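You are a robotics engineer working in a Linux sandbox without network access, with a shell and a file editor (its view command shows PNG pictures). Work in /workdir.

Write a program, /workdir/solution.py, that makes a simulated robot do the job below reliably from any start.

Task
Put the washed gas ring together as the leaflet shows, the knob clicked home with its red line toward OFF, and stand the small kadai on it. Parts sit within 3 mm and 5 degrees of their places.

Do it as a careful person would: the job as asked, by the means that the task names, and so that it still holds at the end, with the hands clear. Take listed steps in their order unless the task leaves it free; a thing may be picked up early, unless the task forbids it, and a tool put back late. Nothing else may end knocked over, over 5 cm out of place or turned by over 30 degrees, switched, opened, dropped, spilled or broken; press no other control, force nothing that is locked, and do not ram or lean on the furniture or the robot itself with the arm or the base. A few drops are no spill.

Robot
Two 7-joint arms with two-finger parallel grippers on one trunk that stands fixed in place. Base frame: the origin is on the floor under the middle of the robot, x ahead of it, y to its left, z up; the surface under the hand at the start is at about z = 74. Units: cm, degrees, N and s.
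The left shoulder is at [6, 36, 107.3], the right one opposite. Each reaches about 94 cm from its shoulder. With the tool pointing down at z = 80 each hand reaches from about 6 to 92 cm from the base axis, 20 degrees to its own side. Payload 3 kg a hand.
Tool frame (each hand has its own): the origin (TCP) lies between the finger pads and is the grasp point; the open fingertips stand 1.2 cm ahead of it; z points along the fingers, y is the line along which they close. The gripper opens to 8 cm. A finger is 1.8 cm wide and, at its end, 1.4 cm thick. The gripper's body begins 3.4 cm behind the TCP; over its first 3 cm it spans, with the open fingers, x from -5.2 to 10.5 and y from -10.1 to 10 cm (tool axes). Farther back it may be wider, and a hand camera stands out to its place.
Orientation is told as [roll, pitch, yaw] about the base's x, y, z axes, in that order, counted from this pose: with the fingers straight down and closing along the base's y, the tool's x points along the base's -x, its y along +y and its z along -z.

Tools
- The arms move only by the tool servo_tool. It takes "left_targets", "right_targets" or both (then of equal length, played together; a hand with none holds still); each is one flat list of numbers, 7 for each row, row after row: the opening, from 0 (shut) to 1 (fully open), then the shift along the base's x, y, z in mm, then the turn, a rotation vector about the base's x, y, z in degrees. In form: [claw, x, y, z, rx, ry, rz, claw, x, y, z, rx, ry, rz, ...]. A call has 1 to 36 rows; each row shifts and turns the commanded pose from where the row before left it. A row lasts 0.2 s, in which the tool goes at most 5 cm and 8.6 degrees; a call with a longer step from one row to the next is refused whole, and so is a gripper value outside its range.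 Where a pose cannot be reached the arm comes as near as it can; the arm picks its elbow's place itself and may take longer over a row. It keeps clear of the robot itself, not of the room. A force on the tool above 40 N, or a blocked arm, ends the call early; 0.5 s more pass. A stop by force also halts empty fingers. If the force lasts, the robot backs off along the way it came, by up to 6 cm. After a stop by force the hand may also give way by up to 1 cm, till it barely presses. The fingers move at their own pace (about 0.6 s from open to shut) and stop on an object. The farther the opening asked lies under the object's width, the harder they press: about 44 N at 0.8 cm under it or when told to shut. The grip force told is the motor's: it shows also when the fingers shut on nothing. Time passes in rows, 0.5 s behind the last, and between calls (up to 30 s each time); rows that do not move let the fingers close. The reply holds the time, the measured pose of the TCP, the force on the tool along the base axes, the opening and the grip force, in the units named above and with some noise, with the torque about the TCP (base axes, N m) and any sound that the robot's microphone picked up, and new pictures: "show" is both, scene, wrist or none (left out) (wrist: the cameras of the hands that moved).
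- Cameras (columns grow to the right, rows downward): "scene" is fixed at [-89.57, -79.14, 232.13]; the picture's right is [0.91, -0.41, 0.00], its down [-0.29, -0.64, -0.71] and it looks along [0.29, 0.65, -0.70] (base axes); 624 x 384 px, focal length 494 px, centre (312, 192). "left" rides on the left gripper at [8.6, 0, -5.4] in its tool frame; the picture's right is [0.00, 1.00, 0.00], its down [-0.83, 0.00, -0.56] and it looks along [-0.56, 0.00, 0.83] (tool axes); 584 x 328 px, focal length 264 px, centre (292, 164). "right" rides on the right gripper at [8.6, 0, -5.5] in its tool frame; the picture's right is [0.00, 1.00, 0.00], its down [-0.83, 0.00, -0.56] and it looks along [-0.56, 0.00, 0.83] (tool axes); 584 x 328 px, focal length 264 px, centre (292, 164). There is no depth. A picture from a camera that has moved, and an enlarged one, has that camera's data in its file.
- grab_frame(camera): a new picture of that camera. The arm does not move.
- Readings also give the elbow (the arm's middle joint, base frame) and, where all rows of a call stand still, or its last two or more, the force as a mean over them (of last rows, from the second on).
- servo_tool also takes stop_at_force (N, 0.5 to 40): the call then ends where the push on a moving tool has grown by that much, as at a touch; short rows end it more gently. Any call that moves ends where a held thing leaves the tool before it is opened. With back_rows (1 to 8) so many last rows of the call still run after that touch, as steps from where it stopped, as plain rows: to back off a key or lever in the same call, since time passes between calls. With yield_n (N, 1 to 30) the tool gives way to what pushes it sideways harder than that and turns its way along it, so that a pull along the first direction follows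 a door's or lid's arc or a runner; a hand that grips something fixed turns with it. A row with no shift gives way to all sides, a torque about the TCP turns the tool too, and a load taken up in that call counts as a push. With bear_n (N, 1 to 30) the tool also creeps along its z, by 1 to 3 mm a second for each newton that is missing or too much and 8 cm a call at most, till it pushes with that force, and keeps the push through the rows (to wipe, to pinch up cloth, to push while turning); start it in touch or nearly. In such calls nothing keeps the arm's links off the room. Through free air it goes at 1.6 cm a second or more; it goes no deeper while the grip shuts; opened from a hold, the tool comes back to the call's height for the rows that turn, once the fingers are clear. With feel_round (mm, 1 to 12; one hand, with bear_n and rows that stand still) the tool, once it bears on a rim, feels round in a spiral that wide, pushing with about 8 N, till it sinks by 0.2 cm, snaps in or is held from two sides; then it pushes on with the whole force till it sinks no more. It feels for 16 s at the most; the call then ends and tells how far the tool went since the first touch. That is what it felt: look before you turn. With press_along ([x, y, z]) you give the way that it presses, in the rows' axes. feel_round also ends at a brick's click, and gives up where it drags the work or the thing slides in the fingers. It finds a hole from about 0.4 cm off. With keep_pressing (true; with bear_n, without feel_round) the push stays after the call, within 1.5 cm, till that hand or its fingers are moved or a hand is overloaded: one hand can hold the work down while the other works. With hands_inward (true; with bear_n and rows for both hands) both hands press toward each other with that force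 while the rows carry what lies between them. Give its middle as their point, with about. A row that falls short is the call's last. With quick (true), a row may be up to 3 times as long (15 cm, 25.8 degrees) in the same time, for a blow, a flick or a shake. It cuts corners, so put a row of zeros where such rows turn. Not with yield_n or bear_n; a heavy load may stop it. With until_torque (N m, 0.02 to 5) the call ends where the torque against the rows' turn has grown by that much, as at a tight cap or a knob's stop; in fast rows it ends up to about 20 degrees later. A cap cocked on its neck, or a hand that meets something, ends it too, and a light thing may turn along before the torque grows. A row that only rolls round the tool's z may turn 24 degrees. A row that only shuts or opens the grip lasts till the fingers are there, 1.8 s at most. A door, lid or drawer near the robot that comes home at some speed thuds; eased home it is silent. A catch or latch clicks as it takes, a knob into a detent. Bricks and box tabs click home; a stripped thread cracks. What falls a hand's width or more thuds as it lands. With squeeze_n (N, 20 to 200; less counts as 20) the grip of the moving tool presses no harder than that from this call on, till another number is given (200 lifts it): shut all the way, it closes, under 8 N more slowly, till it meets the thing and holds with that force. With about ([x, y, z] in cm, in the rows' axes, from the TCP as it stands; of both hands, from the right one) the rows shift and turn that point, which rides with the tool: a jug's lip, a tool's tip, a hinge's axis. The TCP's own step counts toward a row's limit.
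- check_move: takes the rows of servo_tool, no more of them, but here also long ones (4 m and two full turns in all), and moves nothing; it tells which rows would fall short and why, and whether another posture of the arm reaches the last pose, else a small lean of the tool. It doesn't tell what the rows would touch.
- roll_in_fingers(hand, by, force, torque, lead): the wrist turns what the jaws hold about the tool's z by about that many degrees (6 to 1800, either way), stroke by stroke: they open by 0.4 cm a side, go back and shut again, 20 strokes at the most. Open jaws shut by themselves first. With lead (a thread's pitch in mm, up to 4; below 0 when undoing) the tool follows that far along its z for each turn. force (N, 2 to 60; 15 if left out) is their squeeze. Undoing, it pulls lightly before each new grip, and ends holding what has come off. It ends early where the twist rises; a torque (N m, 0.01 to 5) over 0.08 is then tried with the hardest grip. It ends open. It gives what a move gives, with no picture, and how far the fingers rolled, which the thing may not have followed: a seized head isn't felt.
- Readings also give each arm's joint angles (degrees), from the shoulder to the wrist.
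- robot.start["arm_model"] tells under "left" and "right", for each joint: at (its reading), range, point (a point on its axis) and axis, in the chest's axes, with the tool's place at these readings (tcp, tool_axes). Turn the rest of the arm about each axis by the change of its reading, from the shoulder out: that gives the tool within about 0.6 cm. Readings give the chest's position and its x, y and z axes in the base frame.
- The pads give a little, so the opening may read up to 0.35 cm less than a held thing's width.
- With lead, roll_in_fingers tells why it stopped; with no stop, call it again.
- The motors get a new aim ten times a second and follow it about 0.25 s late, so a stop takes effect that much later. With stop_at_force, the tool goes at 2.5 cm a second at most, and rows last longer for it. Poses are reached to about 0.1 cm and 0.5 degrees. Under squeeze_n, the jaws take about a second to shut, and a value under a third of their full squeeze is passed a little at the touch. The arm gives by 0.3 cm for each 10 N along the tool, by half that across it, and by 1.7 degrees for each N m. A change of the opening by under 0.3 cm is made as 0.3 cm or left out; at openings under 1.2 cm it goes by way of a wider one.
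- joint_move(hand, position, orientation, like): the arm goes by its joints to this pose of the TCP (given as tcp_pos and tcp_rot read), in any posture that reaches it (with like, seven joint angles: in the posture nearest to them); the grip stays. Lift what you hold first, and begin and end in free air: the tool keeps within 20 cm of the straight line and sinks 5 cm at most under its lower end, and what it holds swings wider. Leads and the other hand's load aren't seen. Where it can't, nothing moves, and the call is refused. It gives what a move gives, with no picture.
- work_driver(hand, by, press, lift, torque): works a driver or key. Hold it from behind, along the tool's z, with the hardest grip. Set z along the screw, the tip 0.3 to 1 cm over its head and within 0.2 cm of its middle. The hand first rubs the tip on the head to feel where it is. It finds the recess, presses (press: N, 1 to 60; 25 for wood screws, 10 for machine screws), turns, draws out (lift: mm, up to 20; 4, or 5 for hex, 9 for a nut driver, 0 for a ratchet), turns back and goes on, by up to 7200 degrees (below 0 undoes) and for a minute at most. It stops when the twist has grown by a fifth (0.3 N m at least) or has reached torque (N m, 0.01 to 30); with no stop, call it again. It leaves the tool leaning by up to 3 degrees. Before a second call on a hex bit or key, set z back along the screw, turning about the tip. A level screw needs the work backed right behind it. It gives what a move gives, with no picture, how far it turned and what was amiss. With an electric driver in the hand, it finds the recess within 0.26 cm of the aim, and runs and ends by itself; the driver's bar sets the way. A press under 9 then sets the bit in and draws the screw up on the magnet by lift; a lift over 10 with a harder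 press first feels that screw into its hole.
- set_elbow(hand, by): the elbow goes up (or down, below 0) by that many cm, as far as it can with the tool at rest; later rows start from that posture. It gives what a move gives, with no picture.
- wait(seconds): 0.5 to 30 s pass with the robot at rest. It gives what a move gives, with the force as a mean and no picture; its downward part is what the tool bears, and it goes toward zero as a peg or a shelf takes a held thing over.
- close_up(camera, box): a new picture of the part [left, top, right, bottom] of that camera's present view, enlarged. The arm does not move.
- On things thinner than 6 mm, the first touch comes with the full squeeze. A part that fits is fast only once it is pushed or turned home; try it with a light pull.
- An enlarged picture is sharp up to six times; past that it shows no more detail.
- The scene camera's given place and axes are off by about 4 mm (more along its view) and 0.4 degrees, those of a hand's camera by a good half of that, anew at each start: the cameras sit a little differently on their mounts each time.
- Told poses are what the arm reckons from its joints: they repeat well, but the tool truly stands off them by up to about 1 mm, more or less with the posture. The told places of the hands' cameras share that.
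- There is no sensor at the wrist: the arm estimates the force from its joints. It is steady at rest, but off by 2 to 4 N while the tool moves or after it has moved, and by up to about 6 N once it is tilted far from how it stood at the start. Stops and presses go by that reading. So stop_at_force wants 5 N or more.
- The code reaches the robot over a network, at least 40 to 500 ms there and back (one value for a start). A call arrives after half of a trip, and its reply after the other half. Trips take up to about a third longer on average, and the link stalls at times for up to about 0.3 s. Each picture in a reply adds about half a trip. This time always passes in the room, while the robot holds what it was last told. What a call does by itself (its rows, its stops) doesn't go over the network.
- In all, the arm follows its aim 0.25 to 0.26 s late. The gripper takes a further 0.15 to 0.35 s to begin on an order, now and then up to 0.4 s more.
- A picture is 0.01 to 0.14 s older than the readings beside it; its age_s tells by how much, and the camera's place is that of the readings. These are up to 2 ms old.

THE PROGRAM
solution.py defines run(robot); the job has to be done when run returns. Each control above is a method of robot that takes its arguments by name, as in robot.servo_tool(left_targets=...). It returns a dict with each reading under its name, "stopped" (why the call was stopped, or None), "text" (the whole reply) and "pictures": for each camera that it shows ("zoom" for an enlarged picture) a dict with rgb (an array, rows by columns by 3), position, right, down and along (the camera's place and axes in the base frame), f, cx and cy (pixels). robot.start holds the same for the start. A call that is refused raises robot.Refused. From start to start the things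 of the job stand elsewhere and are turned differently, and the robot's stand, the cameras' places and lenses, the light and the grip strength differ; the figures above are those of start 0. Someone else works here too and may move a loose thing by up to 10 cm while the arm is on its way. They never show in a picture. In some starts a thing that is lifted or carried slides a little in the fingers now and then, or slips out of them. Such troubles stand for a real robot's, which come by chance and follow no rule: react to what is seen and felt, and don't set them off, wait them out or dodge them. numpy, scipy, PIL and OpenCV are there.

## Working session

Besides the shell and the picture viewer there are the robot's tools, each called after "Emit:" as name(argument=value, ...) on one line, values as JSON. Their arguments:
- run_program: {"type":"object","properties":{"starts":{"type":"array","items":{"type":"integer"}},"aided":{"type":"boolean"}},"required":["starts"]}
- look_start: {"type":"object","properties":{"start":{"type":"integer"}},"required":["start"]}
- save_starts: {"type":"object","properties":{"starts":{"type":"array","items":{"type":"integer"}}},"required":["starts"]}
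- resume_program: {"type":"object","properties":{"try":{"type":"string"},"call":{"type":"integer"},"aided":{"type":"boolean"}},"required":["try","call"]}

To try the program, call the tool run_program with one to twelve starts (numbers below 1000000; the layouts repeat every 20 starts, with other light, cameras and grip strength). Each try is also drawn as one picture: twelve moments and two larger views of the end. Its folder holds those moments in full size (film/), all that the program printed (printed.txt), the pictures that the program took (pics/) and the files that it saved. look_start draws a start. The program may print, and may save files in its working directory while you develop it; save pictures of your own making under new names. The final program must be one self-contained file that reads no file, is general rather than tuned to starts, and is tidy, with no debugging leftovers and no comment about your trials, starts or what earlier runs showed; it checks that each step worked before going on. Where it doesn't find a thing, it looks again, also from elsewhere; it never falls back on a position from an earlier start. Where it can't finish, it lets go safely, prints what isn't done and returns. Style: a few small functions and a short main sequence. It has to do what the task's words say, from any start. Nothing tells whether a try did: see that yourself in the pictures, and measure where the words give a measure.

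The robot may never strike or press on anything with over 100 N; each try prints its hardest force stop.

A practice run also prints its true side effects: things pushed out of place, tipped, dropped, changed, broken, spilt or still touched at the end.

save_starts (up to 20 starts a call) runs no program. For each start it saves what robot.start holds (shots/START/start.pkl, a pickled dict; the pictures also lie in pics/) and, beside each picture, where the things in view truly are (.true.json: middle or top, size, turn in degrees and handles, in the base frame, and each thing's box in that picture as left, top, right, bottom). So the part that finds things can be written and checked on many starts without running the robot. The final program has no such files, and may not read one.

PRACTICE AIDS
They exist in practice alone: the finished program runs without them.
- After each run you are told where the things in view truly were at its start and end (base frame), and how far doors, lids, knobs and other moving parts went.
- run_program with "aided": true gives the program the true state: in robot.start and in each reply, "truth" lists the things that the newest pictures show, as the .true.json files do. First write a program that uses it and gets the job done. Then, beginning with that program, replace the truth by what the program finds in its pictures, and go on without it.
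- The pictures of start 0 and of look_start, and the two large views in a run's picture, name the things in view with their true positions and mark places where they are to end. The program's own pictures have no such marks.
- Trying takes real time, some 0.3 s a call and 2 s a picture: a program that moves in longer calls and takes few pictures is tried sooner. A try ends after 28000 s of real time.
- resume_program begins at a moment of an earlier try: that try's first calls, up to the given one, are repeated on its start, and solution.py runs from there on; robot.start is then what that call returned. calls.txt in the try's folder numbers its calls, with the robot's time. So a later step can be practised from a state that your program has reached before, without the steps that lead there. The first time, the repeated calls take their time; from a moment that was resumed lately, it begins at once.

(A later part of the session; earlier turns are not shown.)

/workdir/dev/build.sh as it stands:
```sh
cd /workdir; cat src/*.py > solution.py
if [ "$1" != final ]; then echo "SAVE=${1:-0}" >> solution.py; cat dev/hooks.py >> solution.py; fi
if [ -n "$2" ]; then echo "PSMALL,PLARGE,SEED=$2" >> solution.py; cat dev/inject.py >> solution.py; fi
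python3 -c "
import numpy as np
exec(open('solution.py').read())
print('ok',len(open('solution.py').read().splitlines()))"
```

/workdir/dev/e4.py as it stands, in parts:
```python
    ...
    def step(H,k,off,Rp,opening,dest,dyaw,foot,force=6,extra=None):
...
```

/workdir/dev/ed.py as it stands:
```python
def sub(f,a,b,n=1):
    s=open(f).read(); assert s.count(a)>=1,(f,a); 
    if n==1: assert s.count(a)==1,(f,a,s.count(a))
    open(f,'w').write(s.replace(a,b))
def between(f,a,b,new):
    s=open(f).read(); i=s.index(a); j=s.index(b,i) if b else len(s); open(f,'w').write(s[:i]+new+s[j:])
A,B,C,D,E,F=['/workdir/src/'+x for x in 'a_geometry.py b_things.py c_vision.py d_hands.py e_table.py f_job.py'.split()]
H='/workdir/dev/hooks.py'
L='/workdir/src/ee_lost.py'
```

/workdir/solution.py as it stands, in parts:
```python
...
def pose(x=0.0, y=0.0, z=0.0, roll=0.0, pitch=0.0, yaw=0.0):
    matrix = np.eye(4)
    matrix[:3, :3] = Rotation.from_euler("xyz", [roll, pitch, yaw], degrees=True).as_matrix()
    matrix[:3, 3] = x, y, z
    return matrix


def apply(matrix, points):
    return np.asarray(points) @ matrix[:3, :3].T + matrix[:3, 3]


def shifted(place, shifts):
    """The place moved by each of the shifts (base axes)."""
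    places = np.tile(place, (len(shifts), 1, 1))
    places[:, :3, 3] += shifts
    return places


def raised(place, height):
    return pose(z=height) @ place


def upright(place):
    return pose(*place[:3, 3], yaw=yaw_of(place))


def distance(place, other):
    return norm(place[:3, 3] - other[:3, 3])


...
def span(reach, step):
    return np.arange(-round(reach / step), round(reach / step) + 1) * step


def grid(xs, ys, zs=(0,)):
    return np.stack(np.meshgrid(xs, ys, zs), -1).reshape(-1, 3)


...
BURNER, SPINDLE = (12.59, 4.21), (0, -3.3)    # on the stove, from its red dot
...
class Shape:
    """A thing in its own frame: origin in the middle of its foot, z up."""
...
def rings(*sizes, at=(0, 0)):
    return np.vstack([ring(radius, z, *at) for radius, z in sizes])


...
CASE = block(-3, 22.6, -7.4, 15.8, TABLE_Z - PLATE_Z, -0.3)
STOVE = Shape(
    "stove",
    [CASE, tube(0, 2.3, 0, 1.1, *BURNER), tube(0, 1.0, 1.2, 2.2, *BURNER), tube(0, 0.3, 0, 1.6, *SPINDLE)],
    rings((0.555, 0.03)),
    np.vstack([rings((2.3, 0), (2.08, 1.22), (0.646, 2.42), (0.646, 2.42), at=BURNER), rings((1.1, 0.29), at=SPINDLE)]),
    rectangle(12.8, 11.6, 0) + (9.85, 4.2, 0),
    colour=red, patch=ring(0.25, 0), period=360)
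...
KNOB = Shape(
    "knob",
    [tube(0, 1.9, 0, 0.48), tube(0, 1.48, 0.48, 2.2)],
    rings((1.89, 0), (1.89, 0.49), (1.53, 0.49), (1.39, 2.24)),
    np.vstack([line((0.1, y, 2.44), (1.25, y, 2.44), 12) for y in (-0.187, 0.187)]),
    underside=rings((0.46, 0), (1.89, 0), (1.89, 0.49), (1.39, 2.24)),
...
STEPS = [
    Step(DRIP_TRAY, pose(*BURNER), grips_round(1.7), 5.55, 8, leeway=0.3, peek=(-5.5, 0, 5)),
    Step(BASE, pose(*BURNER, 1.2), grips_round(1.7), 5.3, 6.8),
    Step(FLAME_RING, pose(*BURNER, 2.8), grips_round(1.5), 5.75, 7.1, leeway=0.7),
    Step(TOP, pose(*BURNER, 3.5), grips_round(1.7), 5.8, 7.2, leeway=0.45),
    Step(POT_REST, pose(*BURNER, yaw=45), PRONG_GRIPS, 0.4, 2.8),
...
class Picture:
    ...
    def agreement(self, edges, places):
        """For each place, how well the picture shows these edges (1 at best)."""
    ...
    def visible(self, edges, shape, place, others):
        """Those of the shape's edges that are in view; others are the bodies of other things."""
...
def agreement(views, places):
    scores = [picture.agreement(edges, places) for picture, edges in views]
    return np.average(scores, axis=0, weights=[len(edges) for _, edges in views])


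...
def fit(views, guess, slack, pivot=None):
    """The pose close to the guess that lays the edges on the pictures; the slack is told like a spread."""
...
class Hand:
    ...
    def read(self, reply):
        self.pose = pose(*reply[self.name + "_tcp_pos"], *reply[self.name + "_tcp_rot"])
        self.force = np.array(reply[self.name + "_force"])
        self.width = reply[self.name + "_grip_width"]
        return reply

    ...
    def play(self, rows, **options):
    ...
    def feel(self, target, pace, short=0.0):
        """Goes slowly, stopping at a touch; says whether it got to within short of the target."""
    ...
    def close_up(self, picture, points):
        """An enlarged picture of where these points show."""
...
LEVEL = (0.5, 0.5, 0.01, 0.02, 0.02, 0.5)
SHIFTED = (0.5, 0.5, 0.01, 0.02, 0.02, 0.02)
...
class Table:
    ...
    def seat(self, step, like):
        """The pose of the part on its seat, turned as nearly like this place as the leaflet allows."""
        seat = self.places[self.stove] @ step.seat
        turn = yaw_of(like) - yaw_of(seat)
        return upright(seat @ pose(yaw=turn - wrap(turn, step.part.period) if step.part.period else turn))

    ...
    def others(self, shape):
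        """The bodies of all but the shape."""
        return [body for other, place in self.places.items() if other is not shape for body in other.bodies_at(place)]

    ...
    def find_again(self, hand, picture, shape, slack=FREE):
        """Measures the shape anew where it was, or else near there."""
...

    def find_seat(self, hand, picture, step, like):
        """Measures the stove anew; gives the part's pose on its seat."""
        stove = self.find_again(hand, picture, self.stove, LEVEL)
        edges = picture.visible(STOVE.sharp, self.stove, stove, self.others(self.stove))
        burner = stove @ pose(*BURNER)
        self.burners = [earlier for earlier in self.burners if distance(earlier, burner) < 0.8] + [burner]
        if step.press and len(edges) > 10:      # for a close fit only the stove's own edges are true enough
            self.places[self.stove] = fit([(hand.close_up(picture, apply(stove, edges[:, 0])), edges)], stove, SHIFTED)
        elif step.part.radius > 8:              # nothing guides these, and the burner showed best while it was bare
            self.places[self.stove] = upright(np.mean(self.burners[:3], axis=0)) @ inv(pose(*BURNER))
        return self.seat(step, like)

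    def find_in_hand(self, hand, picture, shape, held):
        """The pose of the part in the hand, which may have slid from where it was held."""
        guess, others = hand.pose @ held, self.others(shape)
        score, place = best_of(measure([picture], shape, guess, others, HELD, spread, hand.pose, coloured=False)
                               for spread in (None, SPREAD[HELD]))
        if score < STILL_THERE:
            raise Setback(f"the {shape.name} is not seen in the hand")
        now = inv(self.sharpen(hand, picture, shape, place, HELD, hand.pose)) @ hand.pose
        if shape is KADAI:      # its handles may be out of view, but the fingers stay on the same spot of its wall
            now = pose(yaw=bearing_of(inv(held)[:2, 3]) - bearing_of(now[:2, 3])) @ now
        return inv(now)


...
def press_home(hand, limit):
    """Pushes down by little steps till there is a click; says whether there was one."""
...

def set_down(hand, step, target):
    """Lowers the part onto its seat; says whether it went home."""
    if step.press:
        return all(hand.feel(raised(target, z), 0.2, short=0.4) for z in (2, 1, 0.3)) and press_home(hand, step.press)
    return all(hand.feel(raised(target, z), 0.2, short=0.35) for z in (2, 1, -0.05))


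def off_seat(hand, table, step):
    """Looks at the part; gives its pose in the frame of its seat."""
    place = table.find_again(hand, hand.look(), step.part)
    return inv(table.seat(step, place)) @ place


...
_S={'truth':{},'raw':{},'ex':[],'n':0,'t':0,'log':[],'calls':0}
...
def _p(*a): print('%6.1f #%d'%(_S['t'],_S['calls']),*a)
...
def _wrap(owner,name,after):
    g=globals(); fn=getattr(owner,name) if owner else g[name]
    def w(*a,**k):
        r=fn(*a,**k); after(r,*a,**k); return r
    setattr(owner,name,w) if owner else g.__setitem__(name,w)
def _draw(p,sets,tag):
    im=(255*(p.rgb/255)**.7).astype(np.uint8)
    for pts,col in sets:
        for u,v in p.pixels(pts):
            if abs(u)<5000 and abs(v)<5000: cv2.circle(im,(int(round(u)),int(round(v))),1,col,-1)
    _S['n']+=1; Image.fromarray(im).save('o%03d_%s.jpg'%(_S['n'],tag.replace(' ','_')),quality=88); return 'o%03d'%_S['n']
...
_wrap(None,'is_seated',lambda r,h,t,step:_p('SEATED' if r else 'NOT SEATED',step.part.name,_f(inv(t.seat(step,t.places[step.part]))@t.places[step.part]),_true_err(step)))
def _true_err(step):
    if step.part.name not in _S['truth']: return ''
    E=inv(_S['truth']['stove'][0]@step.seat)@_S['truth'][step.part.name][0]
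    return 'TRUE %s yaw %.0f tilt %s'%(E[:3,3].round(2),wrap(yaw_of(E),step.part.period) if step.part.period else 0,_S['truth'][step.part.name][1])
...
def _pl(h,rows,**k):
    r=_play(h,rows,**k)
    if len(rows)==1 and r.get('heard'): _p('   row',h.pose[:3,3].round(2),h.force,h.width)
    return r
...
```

View /workdir/dev/m1.png

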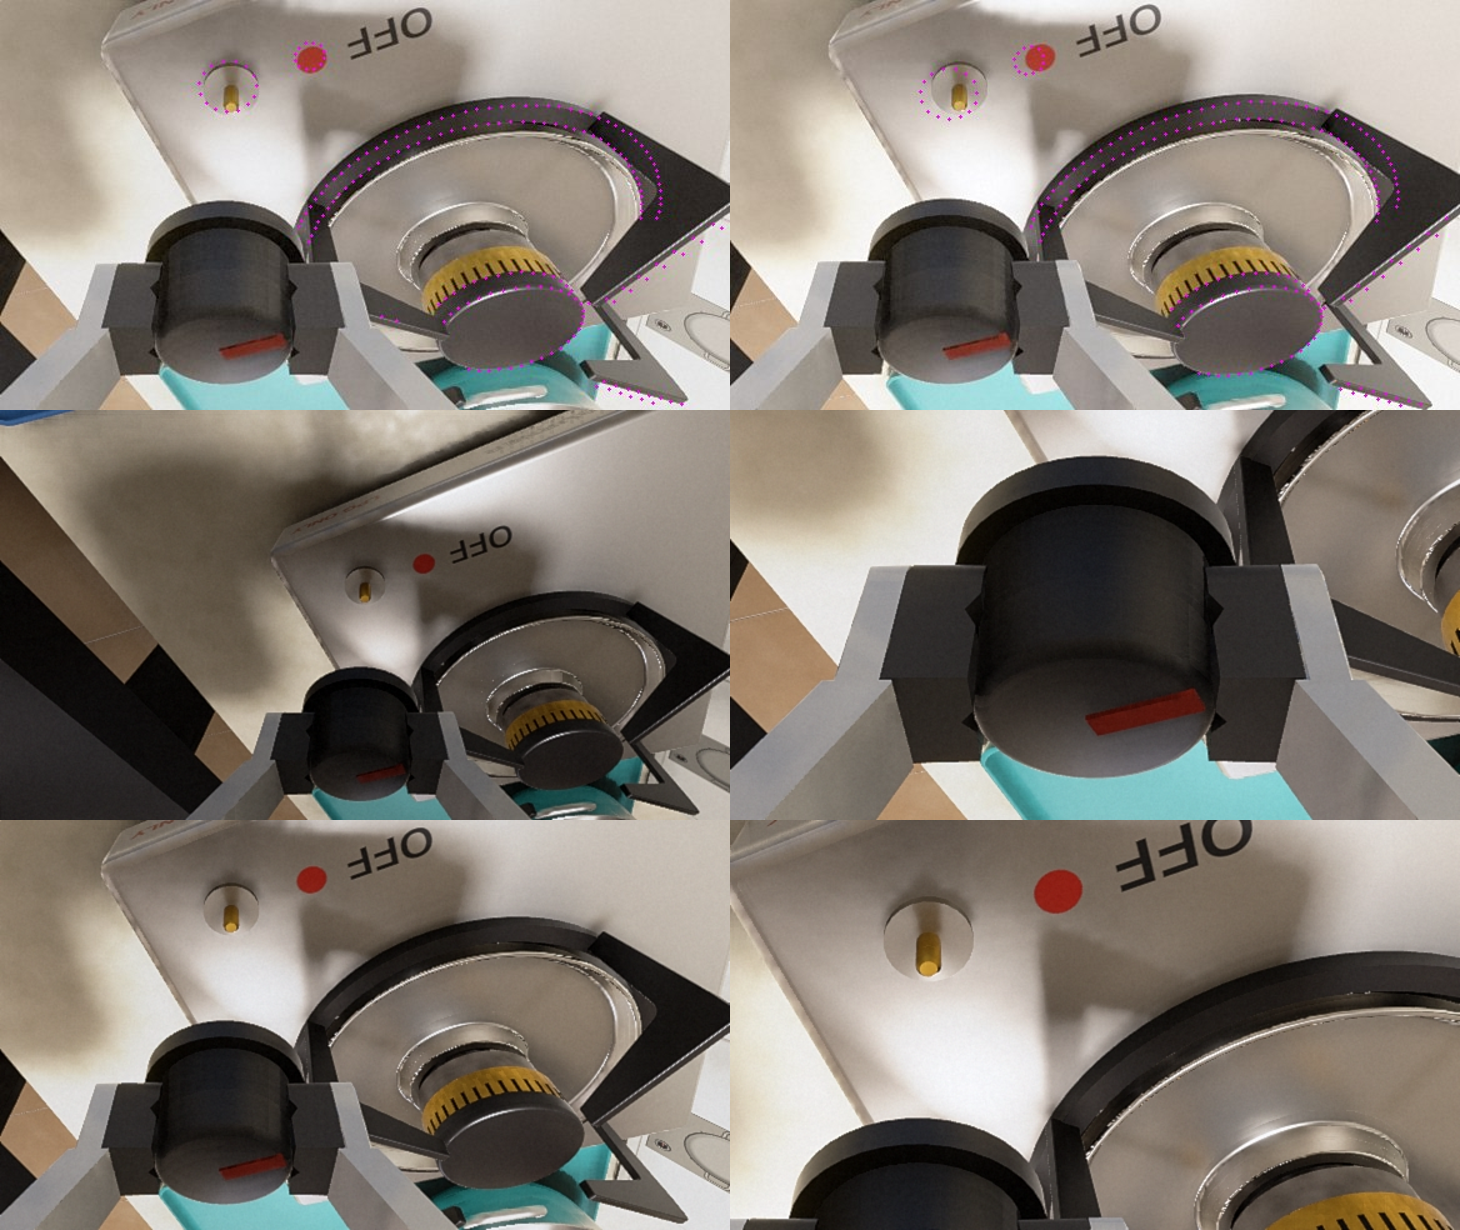

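```bash
cd /workdir; cp -r src src_v50; python3 - <<'E'
exec(open('/workdir/dev/ed.py').read())
sub(B,'''STOVE = Shape(
    "stove",''','''DOT, WASHER = rings((0.555, 0.03)), rings((1.1, 0.29), at=SPINDLE)
STOVE = Shape(
    "stove",''')
sub(B,'''    rings((0.555, 0.03)),
    np.vstack([rings((2.3, 0), (2.08, 1.22), (0.646, 2.42), (0.646, 2.42), at=BURNER), rings((1.1, 0.29), at=SPINDLE)]),
''','''    DOT,
    np.vstack([rings((2.3, 0), (2.08, 1.22), (0.646, 2.42), (0.646, 2.42), at=BURNER), WASHER]),
''')
between(E,'    def find_seat(','    def find_in_hand(','''    def find_spindle(self, hand, picture):
        """Corrects the stove's place by the marks round its spindle alone, which are true enough for a close fit."""
        stove = self.places[self.stove]
        edges = picture.visible(np.vstack([DOT, WASHER]), self.stove, stove, self.others(self.stove))
        if len(edges) > 10:
            views = [(hand.close_up(picture, apply(stove, edges[:, 0])), edges)]
            places = shifted(stove, grid(span(0.9, 0.03), span(0.9, 0.03)))
            self.places[self.stove] = fit(views, places[agreement(views, places).argmax()], SHIFTED)

    def find_seat(self, hand, picture, step, like):
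        """Measures the stove anew; gives the part's pose on its seat."""
        burner = self.find_again(hand, picture, self.stove, LEVEL) @ pose(*BURNER)
        self.burners = [earlier for earlier in self.burners if distance(earlier, burner) < 0.8] + [burner]
        if step.part is KNOB:
            self.find_spindle(hand, picture)
        elif step.part.radius > 8:      # nothing guides these, and the burner showed best while it was bare
            self.places[self.stove] = upright(np.mean(self.burners[:3], axis=0)) @ inv(pose(*BURNER))
        return self.seat(step, like)

''')
between(F,'def set_down(','def off_seat(','''def set_down(hand, step, target):
    """Lowers the part onto its seat; says whether it went home."""
    if not step.press:
        return all(hand.feel(raised(target, z), 0.2, short=0.35) for z in (2, 1, -0.05))
    if not all(hand.feel(raised(target, z), 0.2, short=0.4) for z in (2, 1)):       # it stands on its spindle
        hand.play([[0] * 7], bear_n=8, feel_round=3)
        target = raised(hand.pose, target[2, 3] - hand.pose[2, 3])
    return hand.feel(raised(target, 0.3), 0.2, short=0.4) and press_home(hand, step.press)


''')
sub(H,"def _true_err(step):","""def _sp(r,t,h,p):
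    z=_S['zoom']; S=t.places[t.stove]; n=_draw(z,[(apply(S,np.vstack([DOT,WASHER])[:,0]),(255,0,255))],'spindle')
    _p('   SPINDLE',n,(S@pose(*SPINDLE))[:2,3].round(2),'stove' in _S['truth'] and ((S-_S['truth']['stove'][0])@pose(*SPINDLE))[:2,3].round(2))
_wrap(Table,'find_spindle',_sp)
def _true_err(step):""")
sub(H,"    if len(rows)==1 and r.get('heard')","    if 'feel_round' in k: _p('   FEELROUND',h.pose[:3,3].round(2),h.force,r['text'][:900])\n    if len(rows)==1 and r.get('heard')")
E
cat > dev/knob_only.py <<'E'

_ALL=list(STEPS)
_sd=set_down
def set_down(hand,step,target):
    a=np.random.default_rng(int(abs(target[0,3])*1000)).uniform(0,6.28)
    off=pose(OFF*np.cos(a),OFF*np.sin(a)); _p('OFFSET',off[:2,3].round(2),'target',target[:3,3].round(2))
    return _sd(hand,step,off@target)
STEPS[:]=[_ALL[5]]
E
sh dev/build.sh 0; echo "OFF=0.28" >> solution.py; cat dev/knob_only.py >> solution.py
```

```text
ok 1322
```

Emit:
run_program(starts=[1309,1,2,4], aided=true)

```text
start 1309: the program ran to its end; ended at 790 s after 474 calls; force stops 0; side effects: none; picture: runs/052_start1309/film.png
truly, at the start (base frame, cm): single gas ring middle [57.3, 18.4, 78.2], turned -176.0 degrees; round drip tray middle [42.9, 58.6, 75.0], turned -97.0 degrees; grey burner base middle [46.5, -3.2, 75.5], turned -90.0 degrees; brass flame ring middle [38.5, -7.9, 75.0], turned -170.0 degrees; black burner top middle [46.5, -15.2, 75.1], turned -90.0 degrees; four prong pot rest middle [58.5, 47.9, 77.4], turned -97.0 degrees; small aluminium kadai middle [60.0, -12.0, 77.5], turned -90.0 degrees; black gas ring knob middle [37.0, -20.6, 75.6], turned -50.0 degrees; teal drying tray middle [52.0, -12.0, 74.6], turned -90.0 degrees; yellow napkin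 middle [71.1, -40.9, 74.6], its own corners [[63.7, -40.8, 74.1], [53.4, -50.4, 74.2], [72.1, -34.7, 74.2], [90.5, -34.3, 74.9]], 54% lying open; gas ring leaflet middle [81.2, 9.3, 87.3], turned -90.0 degrees
truly, at the end (base frame, cm): single gas ring middle [57.3, 18.4, 78.2], turned -176.0 degrees; grey burner base middle [46.5, -3.2, 75.5], turned -90.0 degrees; brass flame ring middle [38.5, -7.9, 75.0], turned -170.0 degrees; black burner top middle [46.5, -15.2, 75.1], turned -90.0 degrees; four prong pot rest middle [58.5, 47.9, 77.4], turned -97.0 degrees; small aluminium kadai middle [60.0, -12.0, 77.5], turned -90.0 degrees; black gas ring knob middle [49.1, 27.7, 81.5], turned -176.0 degrees; blue drying tray middle [51.4, 52.4, 74.6], turned -97.0 degrees
466    ! servo_tool  snap
 775.5 #466    row [49.14 27.71 82.17] [-8.7  5.2 19.7] 2.74
 778.7 #468    open 4.2 w 4.16 F [ 0.9 -1.4  0.1]
 782.2 #472    see l o102 knob score 0.57 vis 0.73 [49.09 27.74 80.27 | 0.0 0.0 3.7]  err [-0.01  0.04 -0.03] yaw -0.3 truetilt 0
 782.2 #472 SEATED knob [-0.01 -0.04 0.00 | 0.0 0.0 0.0] TRUE [-0.03  0.05  0.  ] yaw 0 tilt 0
 790.3 #474 END cpu 88

start 1: the program ran to its end; ended at 867 s after 560 calls; force stops 0; side effects: none; picture: runs/052_start1/film.png
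truly, at the start (base frame, cm): single gas ring middle [52.9, 17.3, 78.2], turned 92.0 degrees; round drip tray middle [35.8, 53.9, 75.0], turned -91.0 degrees; grey burner base middle [40.6, -2.6, 75.5], turned 111.0 degrees; brass flame ring middle [34.9, -10.8, 75.0], turned -88.0 degrees; black burner top middle [42.1, -16.6, 75.1], turned -88.0 degrees; four prong pot rest middle [52.5, 44.9, 77.4], turned -91.0 degrees; small aluminium kadai middle [55.9, -9.6, 77.5], turned -90.0 degrees; black gas ring knob middle [37.2, -25.2, 75.6], turned -12.0 degrees; gas ring leaflet middle [78.0, 18.0, 87.3], turned -90.0 degrees; teal drying tray middle [47.5, -13.2, 74.6], turned -88.0 degrees; blue drying tray middle [45.0, 48.6, 74.6], turned -91.0 degrees; yellow napkin middle [66.1, -41.0, 74.6], its own corners [[58.6, -40.8, 74.1], [48.4, -50.4, 74.2], [67.1, -34.8, 74.2], [85.5, -34.3, 74.9]], 54% lying open
truly, at the end (base frame, cm): single gas ring middle [52.9, 17.2, 78.2], turned 92.0 degrees; round drip tray middle [35.8, 53.9, 75.0], turned -91.0 degrees; grey burner base middle [40.6, -2.6, 75.5], turned 111.0 degrees; brass flame ring middle [34.9, -10.8, 75.0], turned -88.0 degrees; black burner top middle [42.1, -16.6, 75.1], turned -88.0 degrees; four prong pot rest middle [52.5, 44.9, 77.4], turned -91.0 degrees; small aluminium kadai middle [55.9, -9.6, 77.5], turned -90.0 degrees; black gas ring knob middle [62.3, 25.2, 81.5], turned 94.0 degrees; blue drying tray middle [45.0, 48.6, 74.6], turned -91.0 degrees
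2    ! servo_tool  snap
 853.8 #552    row [62.46 25.2  82.19] [-5.8  6.5 16.1] 2.74
 856.8 #554    open 4.2 w 4.25 F [-1.3 -1.7 -1.2]
 860.2 #558    see l o120 knob score 0.63 vis 0.72 [62.36 25.15 80.32 | -0.0 0.0 -85.7]  err [ 0.06 -0.05  0.02] yaw 0.3 truetilt 0
 860.2 #558 SEATED knob [0.04 -0.01 0.02 | -0.0 0.0 2.0] TRUE [-0.17 -0.13  0.  ] yaw 2 tilt 0
 866.7 #560 END cpu 97

start 2: the program ran to its end; ended at 229 s after 152 calls; force stops 0; side effects: none; picture: runs/052_start2/film.png
truly, at the start (base frame, cm): single gas ring middle [66.6, 18.1, 78.2], turned -80.0 degrees; round drip tray middle [54.3, 56.8, 75.0], turned -90.0 degrees; grey burner base middle [56.5, -3.2, 75.5], turned -90.0 degrees; brass flame ring middle [48.6, -10.6, 75.0], turned 6.0 degrees; black burner top middle [56.5, -15.2, 75.1], turned -90.0 degrees; four prong pot rest middle [71.1, 47.9, 77.4], turned -90.0 degrees; small aluminium kadai middle [70.0, -12.0, 77.5], turned -90.0 degrees; black gas ring knob middle [62.4, -28.8, 75.2], turned -171.0 degrees; teal drying tray middle [62.0, -12.0, 74.6], turned -90.0 degrees
truly, at the end (base frame, cm): single gas ring middle [66.6, 18.1, 78.2], turned -80.0 degrees; round drip tray middle [54.3, 56.8, 75.0], turned -90.0 degrees; grey burner base middle [56.5, -3.2, 75.5], turned -90.0 degrees; brass flame ring middle [48.6, -10.6, 75.0], turned 6.0 degrees; black burner top middle [56.5, -15.2, 75.1], turned -90.0 degrees; four prong pot rest middle [71.1, 47.9, 77.4], turned -90.0 degrees; small aluminium kadai middle [70.0, -12.0, 77.5], turned -90.0 degrees; black gas ring knob middle [58.3, 8.9, 81.5], turned -78.0 degrees
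 #144    ! servo_tool  snap
 210.5 #144    row [58.23  8.9  82.15] [ 3.1 -8.4 16.7] 2.75
 214.0 #146    open 4.2 w 4.24 F [ 0.2 -0.3 -0.3]
 217.7 #150    see r o031 knob score 0.66 vis 0.72 [58.33 8.91 80.31 | 0.0 -0.0 102.6]  err [0.03 0.01 0.01] yaw 0.6 truetilt 0
 217.7 #150 SEATED knob [0.02 -0.01 0.03 | 0.0 -0.0 2.3] TRUE [-0.12 -0.03  0.  ] yaw 2 tilt 0
 228.5 #152 END cpu 23

start 4: the program ran to its end; ended at 1389 s after 814 calls; force stops 0; side effects: none; picture: runs/052_start4/film.png
truly, at the start (base frame, cm): single gas ring middle [46.1, 12.5, 78.2], turned -82.0 degrees; grey burner base middle [42.1, -12.9, 75.5], turned 88.0 degrees; brass flame ring middle [34.4, -8.6, 75.0], turned -83.0 degrees; black burner top middle [41.5, -20.2, 75.1], turned -90.0 degrees; four prong pot rest middle [55.1, 39.3, 77.4], turned -92.0 degrees; small aluminium kadai middle [55.0, -17.0, 77.5], turned -90.0 degrees; black gas ring knob middle [33.1, -34.5, 75.2], turned 98.0 degrees; yellow napkin middle [66.1, -45.9, 74.6], its own corners [[58.7, -45.8, 74.1], [48.4, -55.4, 74.2], [67.1, -39.7, 74.2], [85.5, -39.3, 74.9]], 54% lying open; gas ring leaflet middle [78.3, 11.8, 87.3], turned -89.0 degrees; teal drying tray middle [47.0, -17.0, 74.6], turned -90.0 degrees
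truly, at the end (base frame, cm): single gas ring middle [46.1, 12.4, 78.2], turned -82.0 degrees; round drip tray middle [38.7, 48.8, 75.0], turned -92.0 degrees; grey burner base middle [42.1, -12.9, 75.5], turned 88.0 degrees; brass flame ring middle [34.4, -8.6, 75.0], turned -83.0 degrees; black burner top middle [41.5, -20.2, 75.1], turned -90.0 degrees; four prong pot rest middle [55.1, 39.3, 77.4], turned -92.0 degrees; small aluminium kadai middle [55.0, -17.0, 77.5], turned -90.0 degrees; black gas ring knob middle [33.5, -34.3, 75.2], turned 95.0 degrees; blue drying tray middle [47.6, 43.2, 74.6], turned -92.0 degrees
): the force on the tool changed by as much as was asked; the  None
1361.7 #804    feel off [-0.   -0.07  0.92] F [ 2.4 -0.4 -0.8]
1363.3 #805 SETBACK the knob does not go onto its seat [37.62, 3.83, 86.47]
the knob does not go onto its seat
Not done: knob
1377.7 #809    feel off [0.01 0.05 0.03] F [1.8 1.  1.2]
1379.2 #810    open 4.2 w 4.24 F [1.6 0.9 1.3]
1388.9 #814 END cpu 145
```

```bash
cd /workdir; grep -E "FEELROUND|OFFSET|SPINDLE|feel off" runs/052_start2/printed.txt | cut -c1-900 | head -30; echo; grep -E "FEELROUND|OFFSET|SPINDLE|feel off" runs/052_start4/printed.txt | cut -c1-500 | head -16
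```

```text
  42.1 #30    SPINDLE o007 [58.29  8.93] [ 0.04 -0.08]
  45.2 #33 OFFSET [-0.27  0.09] target [58.26  8.93 82.45]
  49.6 #35    feel off [-0.01  0.04  0.19] F [0.6 0.3 4.7]
  53.9 #38    feel off [-0.04  0.05  0.89] F [0.3 1.1 1.9]
  56.9 #44    SPINDLE o011 [58.3   8.95] [ 0.05 -0.06]
  60.1 #47 OFFSET [ 0.18 -0.22] target [58.25  8.95 82.43]
  64.9 #49    feel off [0.06 0.03 0.24] F [-1.  -0.9  3.6]
  69.1 #52    feel off [0.03 0.02 0.94] F [ 0.8  0.  -0.2]
  72.1 #58    SPINDLE o015 [58.3   8.94] [ 0.05 -0.07]
  75.3 #61 OFFSET [-0.26  0.11] target [58.25  8.94 82.42]
  79.9 #63    feel off [0.05 0.01 0.17] F [ 1.2 -1.5  3.5]
  84.3 #66    feel off [ 0.07 -0.02  0.85] F [0.7 0.  1. ]
  99.0 #72    feel off [ 0.05 -0.02  0.31] F [-0.3  0.7  0.8]
 174.0 #112    SPINDLE o025 [58.35  8.93] [ 0.1  -0.09]
 177.3 #115 OFFSET [-0.1  -0.26] target [58.29  8.93 82.16]
 186.9 #120    feel off [-0.04  0.2   0.59] F [ 2.4  3.5 -2.3]
 189.9 #126    SPINDLE o029 [58.32  8.89] [-0.09  0.02]
 193.2 #129 OFFSET [-0.26  0.11] target [58.25  8.87 82.12]
 197.8 #131    feel off [ 0.15 -0.06  0.04] F [ 1.7 -1.4  3.1]
 199.4 #132    feel off [ 0.2  -0.09  0.25] F [ 2.2 -1.9 -0.5]

  47.9 #31    SPINDLE o007 [37.45  3.79] [0.01 0.08]
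  51.0 #34 OFFSET [ 0.06 -0.27] target [37.42  3.84 82.14]
  56.2 #36    feel off [-0.07  0.07  0.14] F [ 0.7 -1.2  0.1]
  60.4 #39    feel off [0.02 0.08 0.81] F [ 0.4  2.2 -0.5]
  63.5 #45    SPINDLE o011 [37.47  3.79] [0.03 0.08]
  66.6 #48 OFFSET [-0.22  0.17] target [37.44  3.84 82.14]
  71.3 #50    feel off [ 0.11 -0.11  0.18] F [ 1.4 -1.4  2.2]
  75.0 #53    feel off [ 0.1  -0.13  0.85] F [ 0.9 -1.1 -1.5]
  78.1 #59    SPINDLE o015 [37.46  3.76] [0.02 0.05]
  81.3 #62 OFFSET [-0.21 -0.19] target [37.43  3.82 82.12]
  86.1 #64    feel off [-0.05 -0.03  0.28] F [ 1.2 -1.2 -1.6]
  89.9 #67    feel off [-0.01  0.01  0.93] F [ 0.2 -1.7 -1.2]
 107.3 #73    feel off [-0.03  0.01  0.02] F [ 1.3  0.1 -0.1]
 188.2 #113    SPINDLE o025 [37.47  3.78] [0.03 0.07]
 191.5 #116 OFFSET [-0.2 -0.2] target [37.44  3.81 82.25]
 196.4 #118    feel off [0.11 0.03 0.13] F [-0.1  0.8  0.8]
```

```bash
cd /workdir; grep -n -A12 "^def set_down" solution.py; grep -n "FEELROUND" solution.py | cut -c1-200; sed -n 30,46p runs/052_start2/calls.txt; sed -n '/OFFSET/,/SPINDLE/p' runs/052_start2/printed.txt | head -14 | cut -c1-250
```

```text
1074:def set_down(hand, step, target):
1075-    """Lowers the part onto its seat; says whether it went home."""
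1076-    if not step.press:
1077-        return all(hand.feel(raised(target, z), 0.2, short=0.35) for z in (2, 1, -0.05))
1078-    if not all(hand.feel(raised(target, z), 0.2, short=0.4) for z in (2, 1)):       # it stands on its spindle
1079-        hand.play([[0] * 7], bear_n=8, feel_round=3)
1080-        target = raised(hand.pose, target[2, 3] - hand.pose[2, 3])
1081-    return hand.feel(raised(target, 0.3), 0.2, short=0.4) and press_home(hand, step.press)
1082-
1083-
1084-def off_seat(hand, table, step):
1085-    """Looks at the part; gives its pose in the frame of its seat."""
1086-    place = table.find_again(hand, hand.look(), step.part)
--
1327:def set_down(hand,step,target):
1328-    a=np.random.default_rng(int(abs(target[0,3])*1000)).uniform(0,6.28)
1329-    off=pose(OFF*np.cos(a),OFF*np.sin(a)); _p('OFFSET',off[:2,3].round(2),'target',target[:3,3].round(2))
1330-    return _sd(hand,step,off@target)
1331-STEPS[:]=[_ALL[5]]
1309:    if 'feel_round' in k: _p('   FEELROUND',h.pose[:3,3].round(2),h.force,r['text'][:900])
30 43.5 s close_up
31 45.2 s servo_tool
32 45.4 s grab_frame
33 45.8 s close_up
34 47.7 s servo_tool
35 49.6 s servo_tool
36 51.2 s servo_tool
37 52.5 s servo_tool
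38 53.9 s servo_tool
39 55.4 s servo_tool
40 56.9 s servo_tool
41 57.2 s grab_frame
42 57.6 s close_up
43 58.0 s close_up
44 58.4 s close_up
45 60.1 s servo_tool
46 60.4 s grab_frame
  45.2 #33 OFFSET [-0.27  0.09] target [58.26  8.93 82.45]
  49.6 #35    feel off [-0.01  0.04  0.19] F [0.6 0.3 4.7]
  51.2 #36    ! servo_tool stopped in row 3 (right hand): the force on the tool changed by as much as was asked; the  None
  52.5 #37    ! servo_tool stopped in row 3 (right hand): the force on the tool changed by as much as was asked; the  None
  53.9 #38    ! servo_tool stopped in row 3 (right hand): the force on the tool changed by as much as was asked; the  None
  53.9 #38    feel off [-0.04  0.05  0.89] F [0.3 1.1 1.9]
  56.9 #42    see r o009 knob score 0.60 vis 0.58 [57.79 8.72 88.25 | 0.2 -0.0 100.1]  err [-0.01  0.02  0.15] yaw -0.9 truetilt 4
  56.9 #43    see r o010 stove score 0.60 vis 0.38 [57.69 12.19 79.98 | -0.0 0.0 10.3]  err [ 0.01 -0.07 -0.02] yaw 0.3 truetilt 0
  56.9 #44    SPINDLE o011 [58.3   8.95] [ 0.05 -0.06]
  60.1 #47 OFFSET [ 0.18 -0.22] target [58.25  8.95 82.43]
  64.9 #49    feel off [0.06 0.03 0.24] F [-1.  -0.9  3.6]
  66.3 #50    ! servo_tool stopped in row 3 (right hand): the force on the tool changed by as much as was asked; the  None
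  67.7 #51    ! servo_tool stopped in row 3 (right hand): the force on the tool changed by as much as was asked; the  None
  69.1 #52    ! servo_tool stopped in row 3 (right hand): the force on the tool changed by as much as was asked; the  None
```

```bash
cd /workdir; diff runs/052_start2/solution.py solution.py && echo same; grep -n "set_down\|_sd\b\|Hand.play\|_play\b" solution.py; grep -c . runs/052_start2/printed.txt; sed -n '/#129 OFFSET/,$p' runs/052_start2/printed.txt | cut -c1-200 | head -20; sed -n 129,146p runs/052_start2/calls.txt
```

```text
same
1074:def set_down(hand, step, target):
1106:        if set_down(hand, step, target):
1306:_play=Hand.play
1308:    r=_play(h,rows,**k)
1312:Hand.play=_pl
1326:_sd=set_down
1327:def set_down(hand,step,target):
1330:    return _sd(hand,step,off@target)
101
 193.2 #129 OFFSET [-0.26  0.11] target [58.25  8.87 82.12]
 197.8 #131    feel off [ 0.15 -0.06  0.04] F [ 1.7 -1.4  3.1]
 199.4 #132    ! servo_tool stopped in row 4 (right hand): the force on the tool changed by as much as was asked; the  None
 199.4 #132    feel off [ 0.2  -0.09  0.25] F [ 2.2 -1.9 -0.5]
 210.5 #144    ! servo_tool  snap
 210.5 #144    row [58.23  8.9  82.15] [ 3.1 -8.4 16.7] 2.75
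 214.0 #146    open 4.2 w 4.24 F [ 0.2 -0.3 -0.3]
 217.7 #150    see r o031 knob score 0.66 vis 0.72 [58.33 8.91 80.31 | 0.0 -0.0 102.6]  err [0.03 0.01 0.01] yaw 0.6 truetilt 0
 217.7 #150 SEATED knob [0.02 -0.01 0.03 | 0.0 -0.0 2.3] TRUE [-0.12 -0.03  0.  ] yaw 2 tilt 0
 228.5 #152 END cpu 23
                                                                                                                                                      
                                                                                                                                                      
                                                                                                                                                      
                                                                                                                                                      
                                                                                                                                                      
                                                                                                                                                      
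                                                                                                                                                      
                                                                                                                                                      
                                                                                                                                                      
                                                                                                                                                      
129 193.8 s close_up
130 195.9 s servo_tool
131 197.8 s servo_tool
132 199.4 s servo_tool
133 200.3 s servo_tool
134 201.2 s servo_tool
135 202.2 s servo_tool
136 203.1 s servo_tool
137 204.0 s servo_tool
138 205.0 s servo_tool
139 205.9 s servo_tool
140 206.8 s servo_tool
141 207.8 s servo_tool
142 208.7 s servo_tool
143 209.6 s servo_tool
144 210.5 s servo_tool
145 211.8 s servo_tool
146 214.0 s servo_tool
```

```bash
cd /workdir; python3 - <<'E'
exec(open('/workdir/dev/ed.py').read())
between(F,'def set_down(','def off_seat(','''def set_down(hand, step, target):
    """Lowers the part onto its seat; says whether it went home."""
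    if not step.press:
        return all(hand.feel(raised(target, z), 0.2, short=0.35) for z in (2, 1, -0.05))
    if not all(hand.feel(raised(target, z), 0.2, short=0.4) for z in (2, 1)):
        return False
    if not hand.feel(raised(target, 0.3), 0.2, short=0.4):      # it stands on the tip of its spindle
        hand.play([[hand.opening / 8, 0, 0, 0, 0, 0, 0]], bear_n=8, feel_round=3)
    return hand.pose[2, 3] - target[2, 3] < 0.7 and press_home(hand, step.press)


''')
E
sh dev/build.sh 0; echo "OFF=0.28" >> solution.py; cat dev/knob_only.py >> solution.py
```

```text
ok 1323
```

Emit:
run_program(starts=[1309,2,4], aided=true)

```text
start 1309: the program ran to its end; ended at 78 s after 48 calls; force stops 0; side effects: none; picture: runs/053_start1309/film.png
truly, at the start (base frame, cm): single gas ring middle [57.3, 18.4, 78.2], turned -176.0 degrees; round drip tray middle [42.9, 58.6, 75.0], turned -97.0 degrees; grey burner base middle [46.5, -3.2, 75.5], turned -90.0 degrees; brass flame ring middle [38.5, -7.9, 75.0], turned -170.0 degrees; black burner top middle [46.5, -15.2, 75.1], turned -90.0 degrees; four prong pot rest middle [58.5, 47.9, 77.4], turned -97.0 degrees; small aluminium kadai middle [60.0, -12.0, 77.5], turned -90.0 degrees; black gas ring knob middle [37.0, -20.6, 75.6], turned -50.0 degrees; teal drying tray middle [52.0, -12.0, 74.6], turned -90.0 degrees; yellow napkin middle [71.1, -40.9, 74.6], its own corners [[63.7, -40.8, 74.1], [53.4, -50.4, 74.2], [72.1, -34.7, 74.2], [90.5, -34.3, 74.9]], 54% lying open; gas ring leaflet middle [81.2, 9.3, 87.3], turned -90.0 degrees
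truly, at the end (base frame, cm): single gas ring middle [57.3, 18.4, 78.2], turned -176.0 degrees; grey burner base middle [46.5, -3.2, 75.5], turned -90.0 degrees; brass flame ring middle [38.5, -7.9, 75.0], turned -170.0 degrees; black burner top middle [46.5, -15.2, 75.1], turned -90.0 degrees; four prong pot rest middle [58.5, 47.9, 77.4], turned -97.0 degrees; small aluminium kadai middle [60.0, -12.0, 77.5], turned -90.0 degrees; black gas ring knob middle [49.2, 27.7, 81.5], turned -177.0 degrees; blue drying tray middle [51.4, 52.4, 74.6], turned -97.0 degrees

  63.6 #40    ! servo_tool  snap
  63.6 #40    row [49.11 27.63 82.14] [-6.2  1.  15.8] 2.74
  66.3 #42    open 4.2 w 4.16 F [ 0.1 -1.6  0.6]
  69.8 #46    see l o008 knob score 0.58 vis 0.72 [49.13 27.70 80.23 | 0.0 0.0 3.1]  err [-0.07  0.   -0.07] yaw 0.1 truetilt 0
  69.8 #46 SEATED knob [0.01 -0.05 -0.06 | 0.0 0.0 -0.4] TRUE [0.07 0.04 0.  ] yaw -1 tilt 0
  77.9 #48 END cpu 6

start 2: the program ran to its end; ended at 92 s after 55 calls; force stops 0; side effects: none; picture: runs/053_start2/film.png
truly, at the start (base frame, cm): single gas ring middle [66.6, 18.1, 78.2], turned -80.0 degrees; round drip tray middle [54.3, 56.8, 75.0], turned -90.0 degrees; grey burner base middle [56.5, -3.2, 75.5], turned -90.0 degrees; brass flame ring middle [48.6, -10.6, 75.0], turned 6.0 degrees; black burner top middle [56.5, -15.2, 75.1], turned -90.0 degrees; four prong pot rest middle [71.1, 47.9, 77.4], turned -90.0 degrees; small aluminium kadai middle [70.0, -12.0, 77.5], turned -90.0 degrees; black gas ring knob middle [62.4, -28.8, 75.2], turned -171.0 degrees; teal drying tray middle [62.0, -12.0, 74.6], turned -90.0 degrees
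truly, at the end (base frame, cm): single gas ring middle [66.6, 18.1, 78.2], turned -80.0 degrees; round drip tray middle [54.3, 56.8, 75.0], turned -90.0 degrees; grey burner base middle [56.5, -3.2, 75.5], turned -90.0 degrees; brass flame ring middle [48.6, -10.6, 75.0], turned 6.0 degrees; black burner top middle [56.5, -15.2, 75.1], turned -90.0 degrees; four prong pot rest middle [71.1, 47.9, 77.4], turned -90.0 degrees; small aluminium kadai middle [70.0, -12.0, 77.5], turned -90.0 degrees; black gas ring knob middle [58.3, 8.9, 81.5], turned -79.0 degrees
.5 #47    ! servo_tool  snap
  73.5 #47    row [58.22  8.96 82.17] [-3.3 -4.5 14.2] 2.75
  77.2 #49    open 4.2 w 4.24 F [-0.2  0.3  0. ]
  80.8 #53    see r o009 knob score 0.67 vis 0.72 [58.33 8.91 80.28 | 0.0 -0.0 101.3]  err [ 0.03  0.01 -0.02] yaw 0.3 truetilt 0
  80.8 #53 SEATED knob [-0.01 -0.00 -0.01 | 0.0 -0.0 1.0] TRUE [-0.12 -0.03  0.  ] yaw 1 tilt 0
  91.6 #55 END cpu 7

start 4: the program ran to its end; ended at 87 s after 54 calls; force stops 0; side effects: none; picture: runs/053_start4/film.png
truly, at the start (base frame, cm): single gas ring middle [46.1, 12.5, 78.2], turned -82.0 degrees; grey burner base middle [42.1, -12.9, 75.5], turned 88.0 degrees; brass flame ring middle [34.4, -8.6, 75.0], turned -83.0 degrees; black burner top middle [41.5, -20.2, 75.1], turned -90.0 degrees; four prong pot rest middle [55.1, 39.3, 77.4], turned -92.0 degrees; small aluminium kadai middle [55.0, -17.0, 77.5], turned -90.0 degrees; black gas ring knob middle [33.1, -34.5, 75.2], turned 98.0 degrees; yellow napkin middle [66.1, -45.9, 74.6], its own corners [[58.7, -45.8, 74.1], [48.4, -55.4, 74.2], [67.1, -39.7, 74.2], [85.5, -39.3, 74.9]], 54% lying open; gas ring leaflet middle [78.3, 11.8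, 87.3], turned -89.0 degrees; teal drying tray middle [47.0, -17.0, 74.6], turned -90.0 degrees
truly, at the end (base frame, cm): single gas ring middle [46.1, 12.5, 78.2], turned -82.0 degrees; round drip tray middle [38.7, 48.8, 75.0], turned -92.0 degrees; grey burner base middle [42.1, -12.9, 75.5], turned 88.0 degrees; brass flame ring middle [34.4, -8.6, 75.0], turned -83.0 degrees; black burner top middle [41.5, -20.2, 75.1], turned -90.0 degrees; four prong pot rest middle [55.1, 39.3, 77.4], turned -92.0 degrees; small aluminium kadai middle [55.0, -17.0, 77.5], turned -90.0 degrees; black gas ring knob middle [37.4, 3.8, 81.5], turned -83.0 degrees; blue drying tray middle [47.6, 43.2, 74.6], turned -92.0 degrees
71.1 #46    ! servo_tool  snap
  71.1 #46    row [37.43  3.81 82.17] [-6.  -5.1 17.4] 2.74
  74.4 #48    open 4.2 w 4.24 F [ 0.4  0.4 -1.2]
  78.0 #52    see r o009 knob score 0.60 vis 0.73 [37.44 3.79 80.27 | -0.0 -0.0 97.5]  err [ 0.04 -0.01 -0.03] yaw 0.5 truetilt 0
  78.0 #52 SEATED knob [0.00 0.01 -0.02 | -0.0 -0.0 -0.1] TRUE [0.1  0.03 0.  ] yaw -1 tilt 0
  86.8 #54 END cpu 7
```

```bash
cd /workdir; for s in 1309 2 4; do sed -n '/OFFSET/,$p' runs/053_start$s/printed.txt | grep -v "^ *$" | grep -v "! servo_tool stopped" | cut -c1-700 | head -14; echo; done
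```

```text
  46.1 #29 OFFSET [0.18 0.22] target [49.09 27.66 82.2 ]
  50.5 #31    feel off [ 0.01 -0.02  0.2 ] F [-2.7  1.6  6.5]
  54.3 #34    feel off [ 0.03 -0.04  0.9 ] F [ 0.5 -0.1 -0.1]
  59.3 #35    FEELROUND [49.14 27.62 82.29] [ 0.  -0.7  2.3] t: 59.3
left_tcp_pos: [49.14, 27.62, 82.29]
left_tcp_rot: [-0.2, 2.4, -110.1]
left_force: [0.0, -0.7, 2.3]
left_mean force: [-0.88, -0.87, 6.54]
left_ft_torque: [-0.06, 0.02, 0.08]
left_grip_width: 2.74
left_grasp_force: 29.2
left_joint angles: [-8.8, 12.8, 17.6, 148.2, -18.1, 20.3, -84.7]
left_elbow: [20.89, 35.8, 136.39]
right_tcp_pos: [33.95, -56.03, 110.02]

  50.4 #35 OFFSET [0.27 0.07] target [58.23  8.94 82.18]
  55.6 #37    feel off [0.03 0.02 0.22] F [ 1.  -0.8  1.7]
  60.0 #40    feel off [-0.01  0.03  0.92] F [ 1.5 -0.8  1. ]
  68.0 #41    FEELROUND [58.2   8.95 82.33] [-0.6 -0.9  3. ] t: 68.0
left_tcp_pos: [34.09, 55.95, 110.01]
left_tcp_rot: [0.3, 0.3, 0.0]
left_force: [-1.7, 0.5, -1.0]
left_mean force: [-1.31, 0.49, -1.17]
left_ft_torque: [-0.08, -0.19, -0.06]
left_grip_width: 8.0
left_grasp_force: 0.1
left_joint angles: [-12.3, -40.7, -19.8, 149.5, -14.0, 70.2, -22.7]
left_elbow: [-9.0, 35.61, 136.3]
right_tcp_pos: [58.2, 8.95, 82.33]

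  51.8 #34 OFFSET [ 0.26 -0.11] target [37.43  3.83 82.19]
  56.8 #36    feel off [0.02 0.07 0.24] F [ 0.2 -1.5  0.2]
  60.7 #39    feel off [0.02 0.06 0.94] F [ 1.1 -3.  -0.4]
  65.6 #40    FEELROUND [37.44  3.81 82.3 ] [0.  0.2 0.7] t: 65.6
left_tcp_pos: [34.05, 55.98, 109.98]
left_tcp_rot: [0.2, 0.1, 0.3]
left_force: [0.1, -0.9, -1.2]
left_mean force: [-0.43, -1.02, -1.77]
left_ft_torque: [-0.06, 0.04, 0.0]
left_grip_width: 8.0
left_grasp_force: 0.0
left_joint angles: [-9.3, -41.5, -22.5, 149.5, -15.8, 70.5, -20.8]
left_elbow: [-9.59, 36.7, 136.0]
right_tcp_pos: [37.44, 3.81, 82.3]
```

```bash
cd /workdir; sed -i 's/bear_n=8, feel_round=3/bear_n=8, feel_round=4/' src/f_job.py; sh dev/build.sh 0; echo "OFF=0.42" >> solution.py; cat dev/knob_only.py >> solution.py; grep -hE "^(the|no |some|Not|there)" runs/03[7-9]_*/printed.txt runs/04[0-7]_*/printed.txt runs/050_*/printed.txt | sort | uniq -c | sort -rn; grep -lE "does not go onto" runs/03[7-9]_*/printed.txt runs/04[0-7]_*/printed.txt
```

```text
ok 1323
     28 the part has slipped out of the fingers
      7 the burner top has been moved
      4 the knob does not go onto its seat
      3 the knob has been moved
      1 the fingers did not close on the knob
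      1 the drip tray has been moved
      1 something is in the way of the hand
      1 Not done: knob, kadai
```

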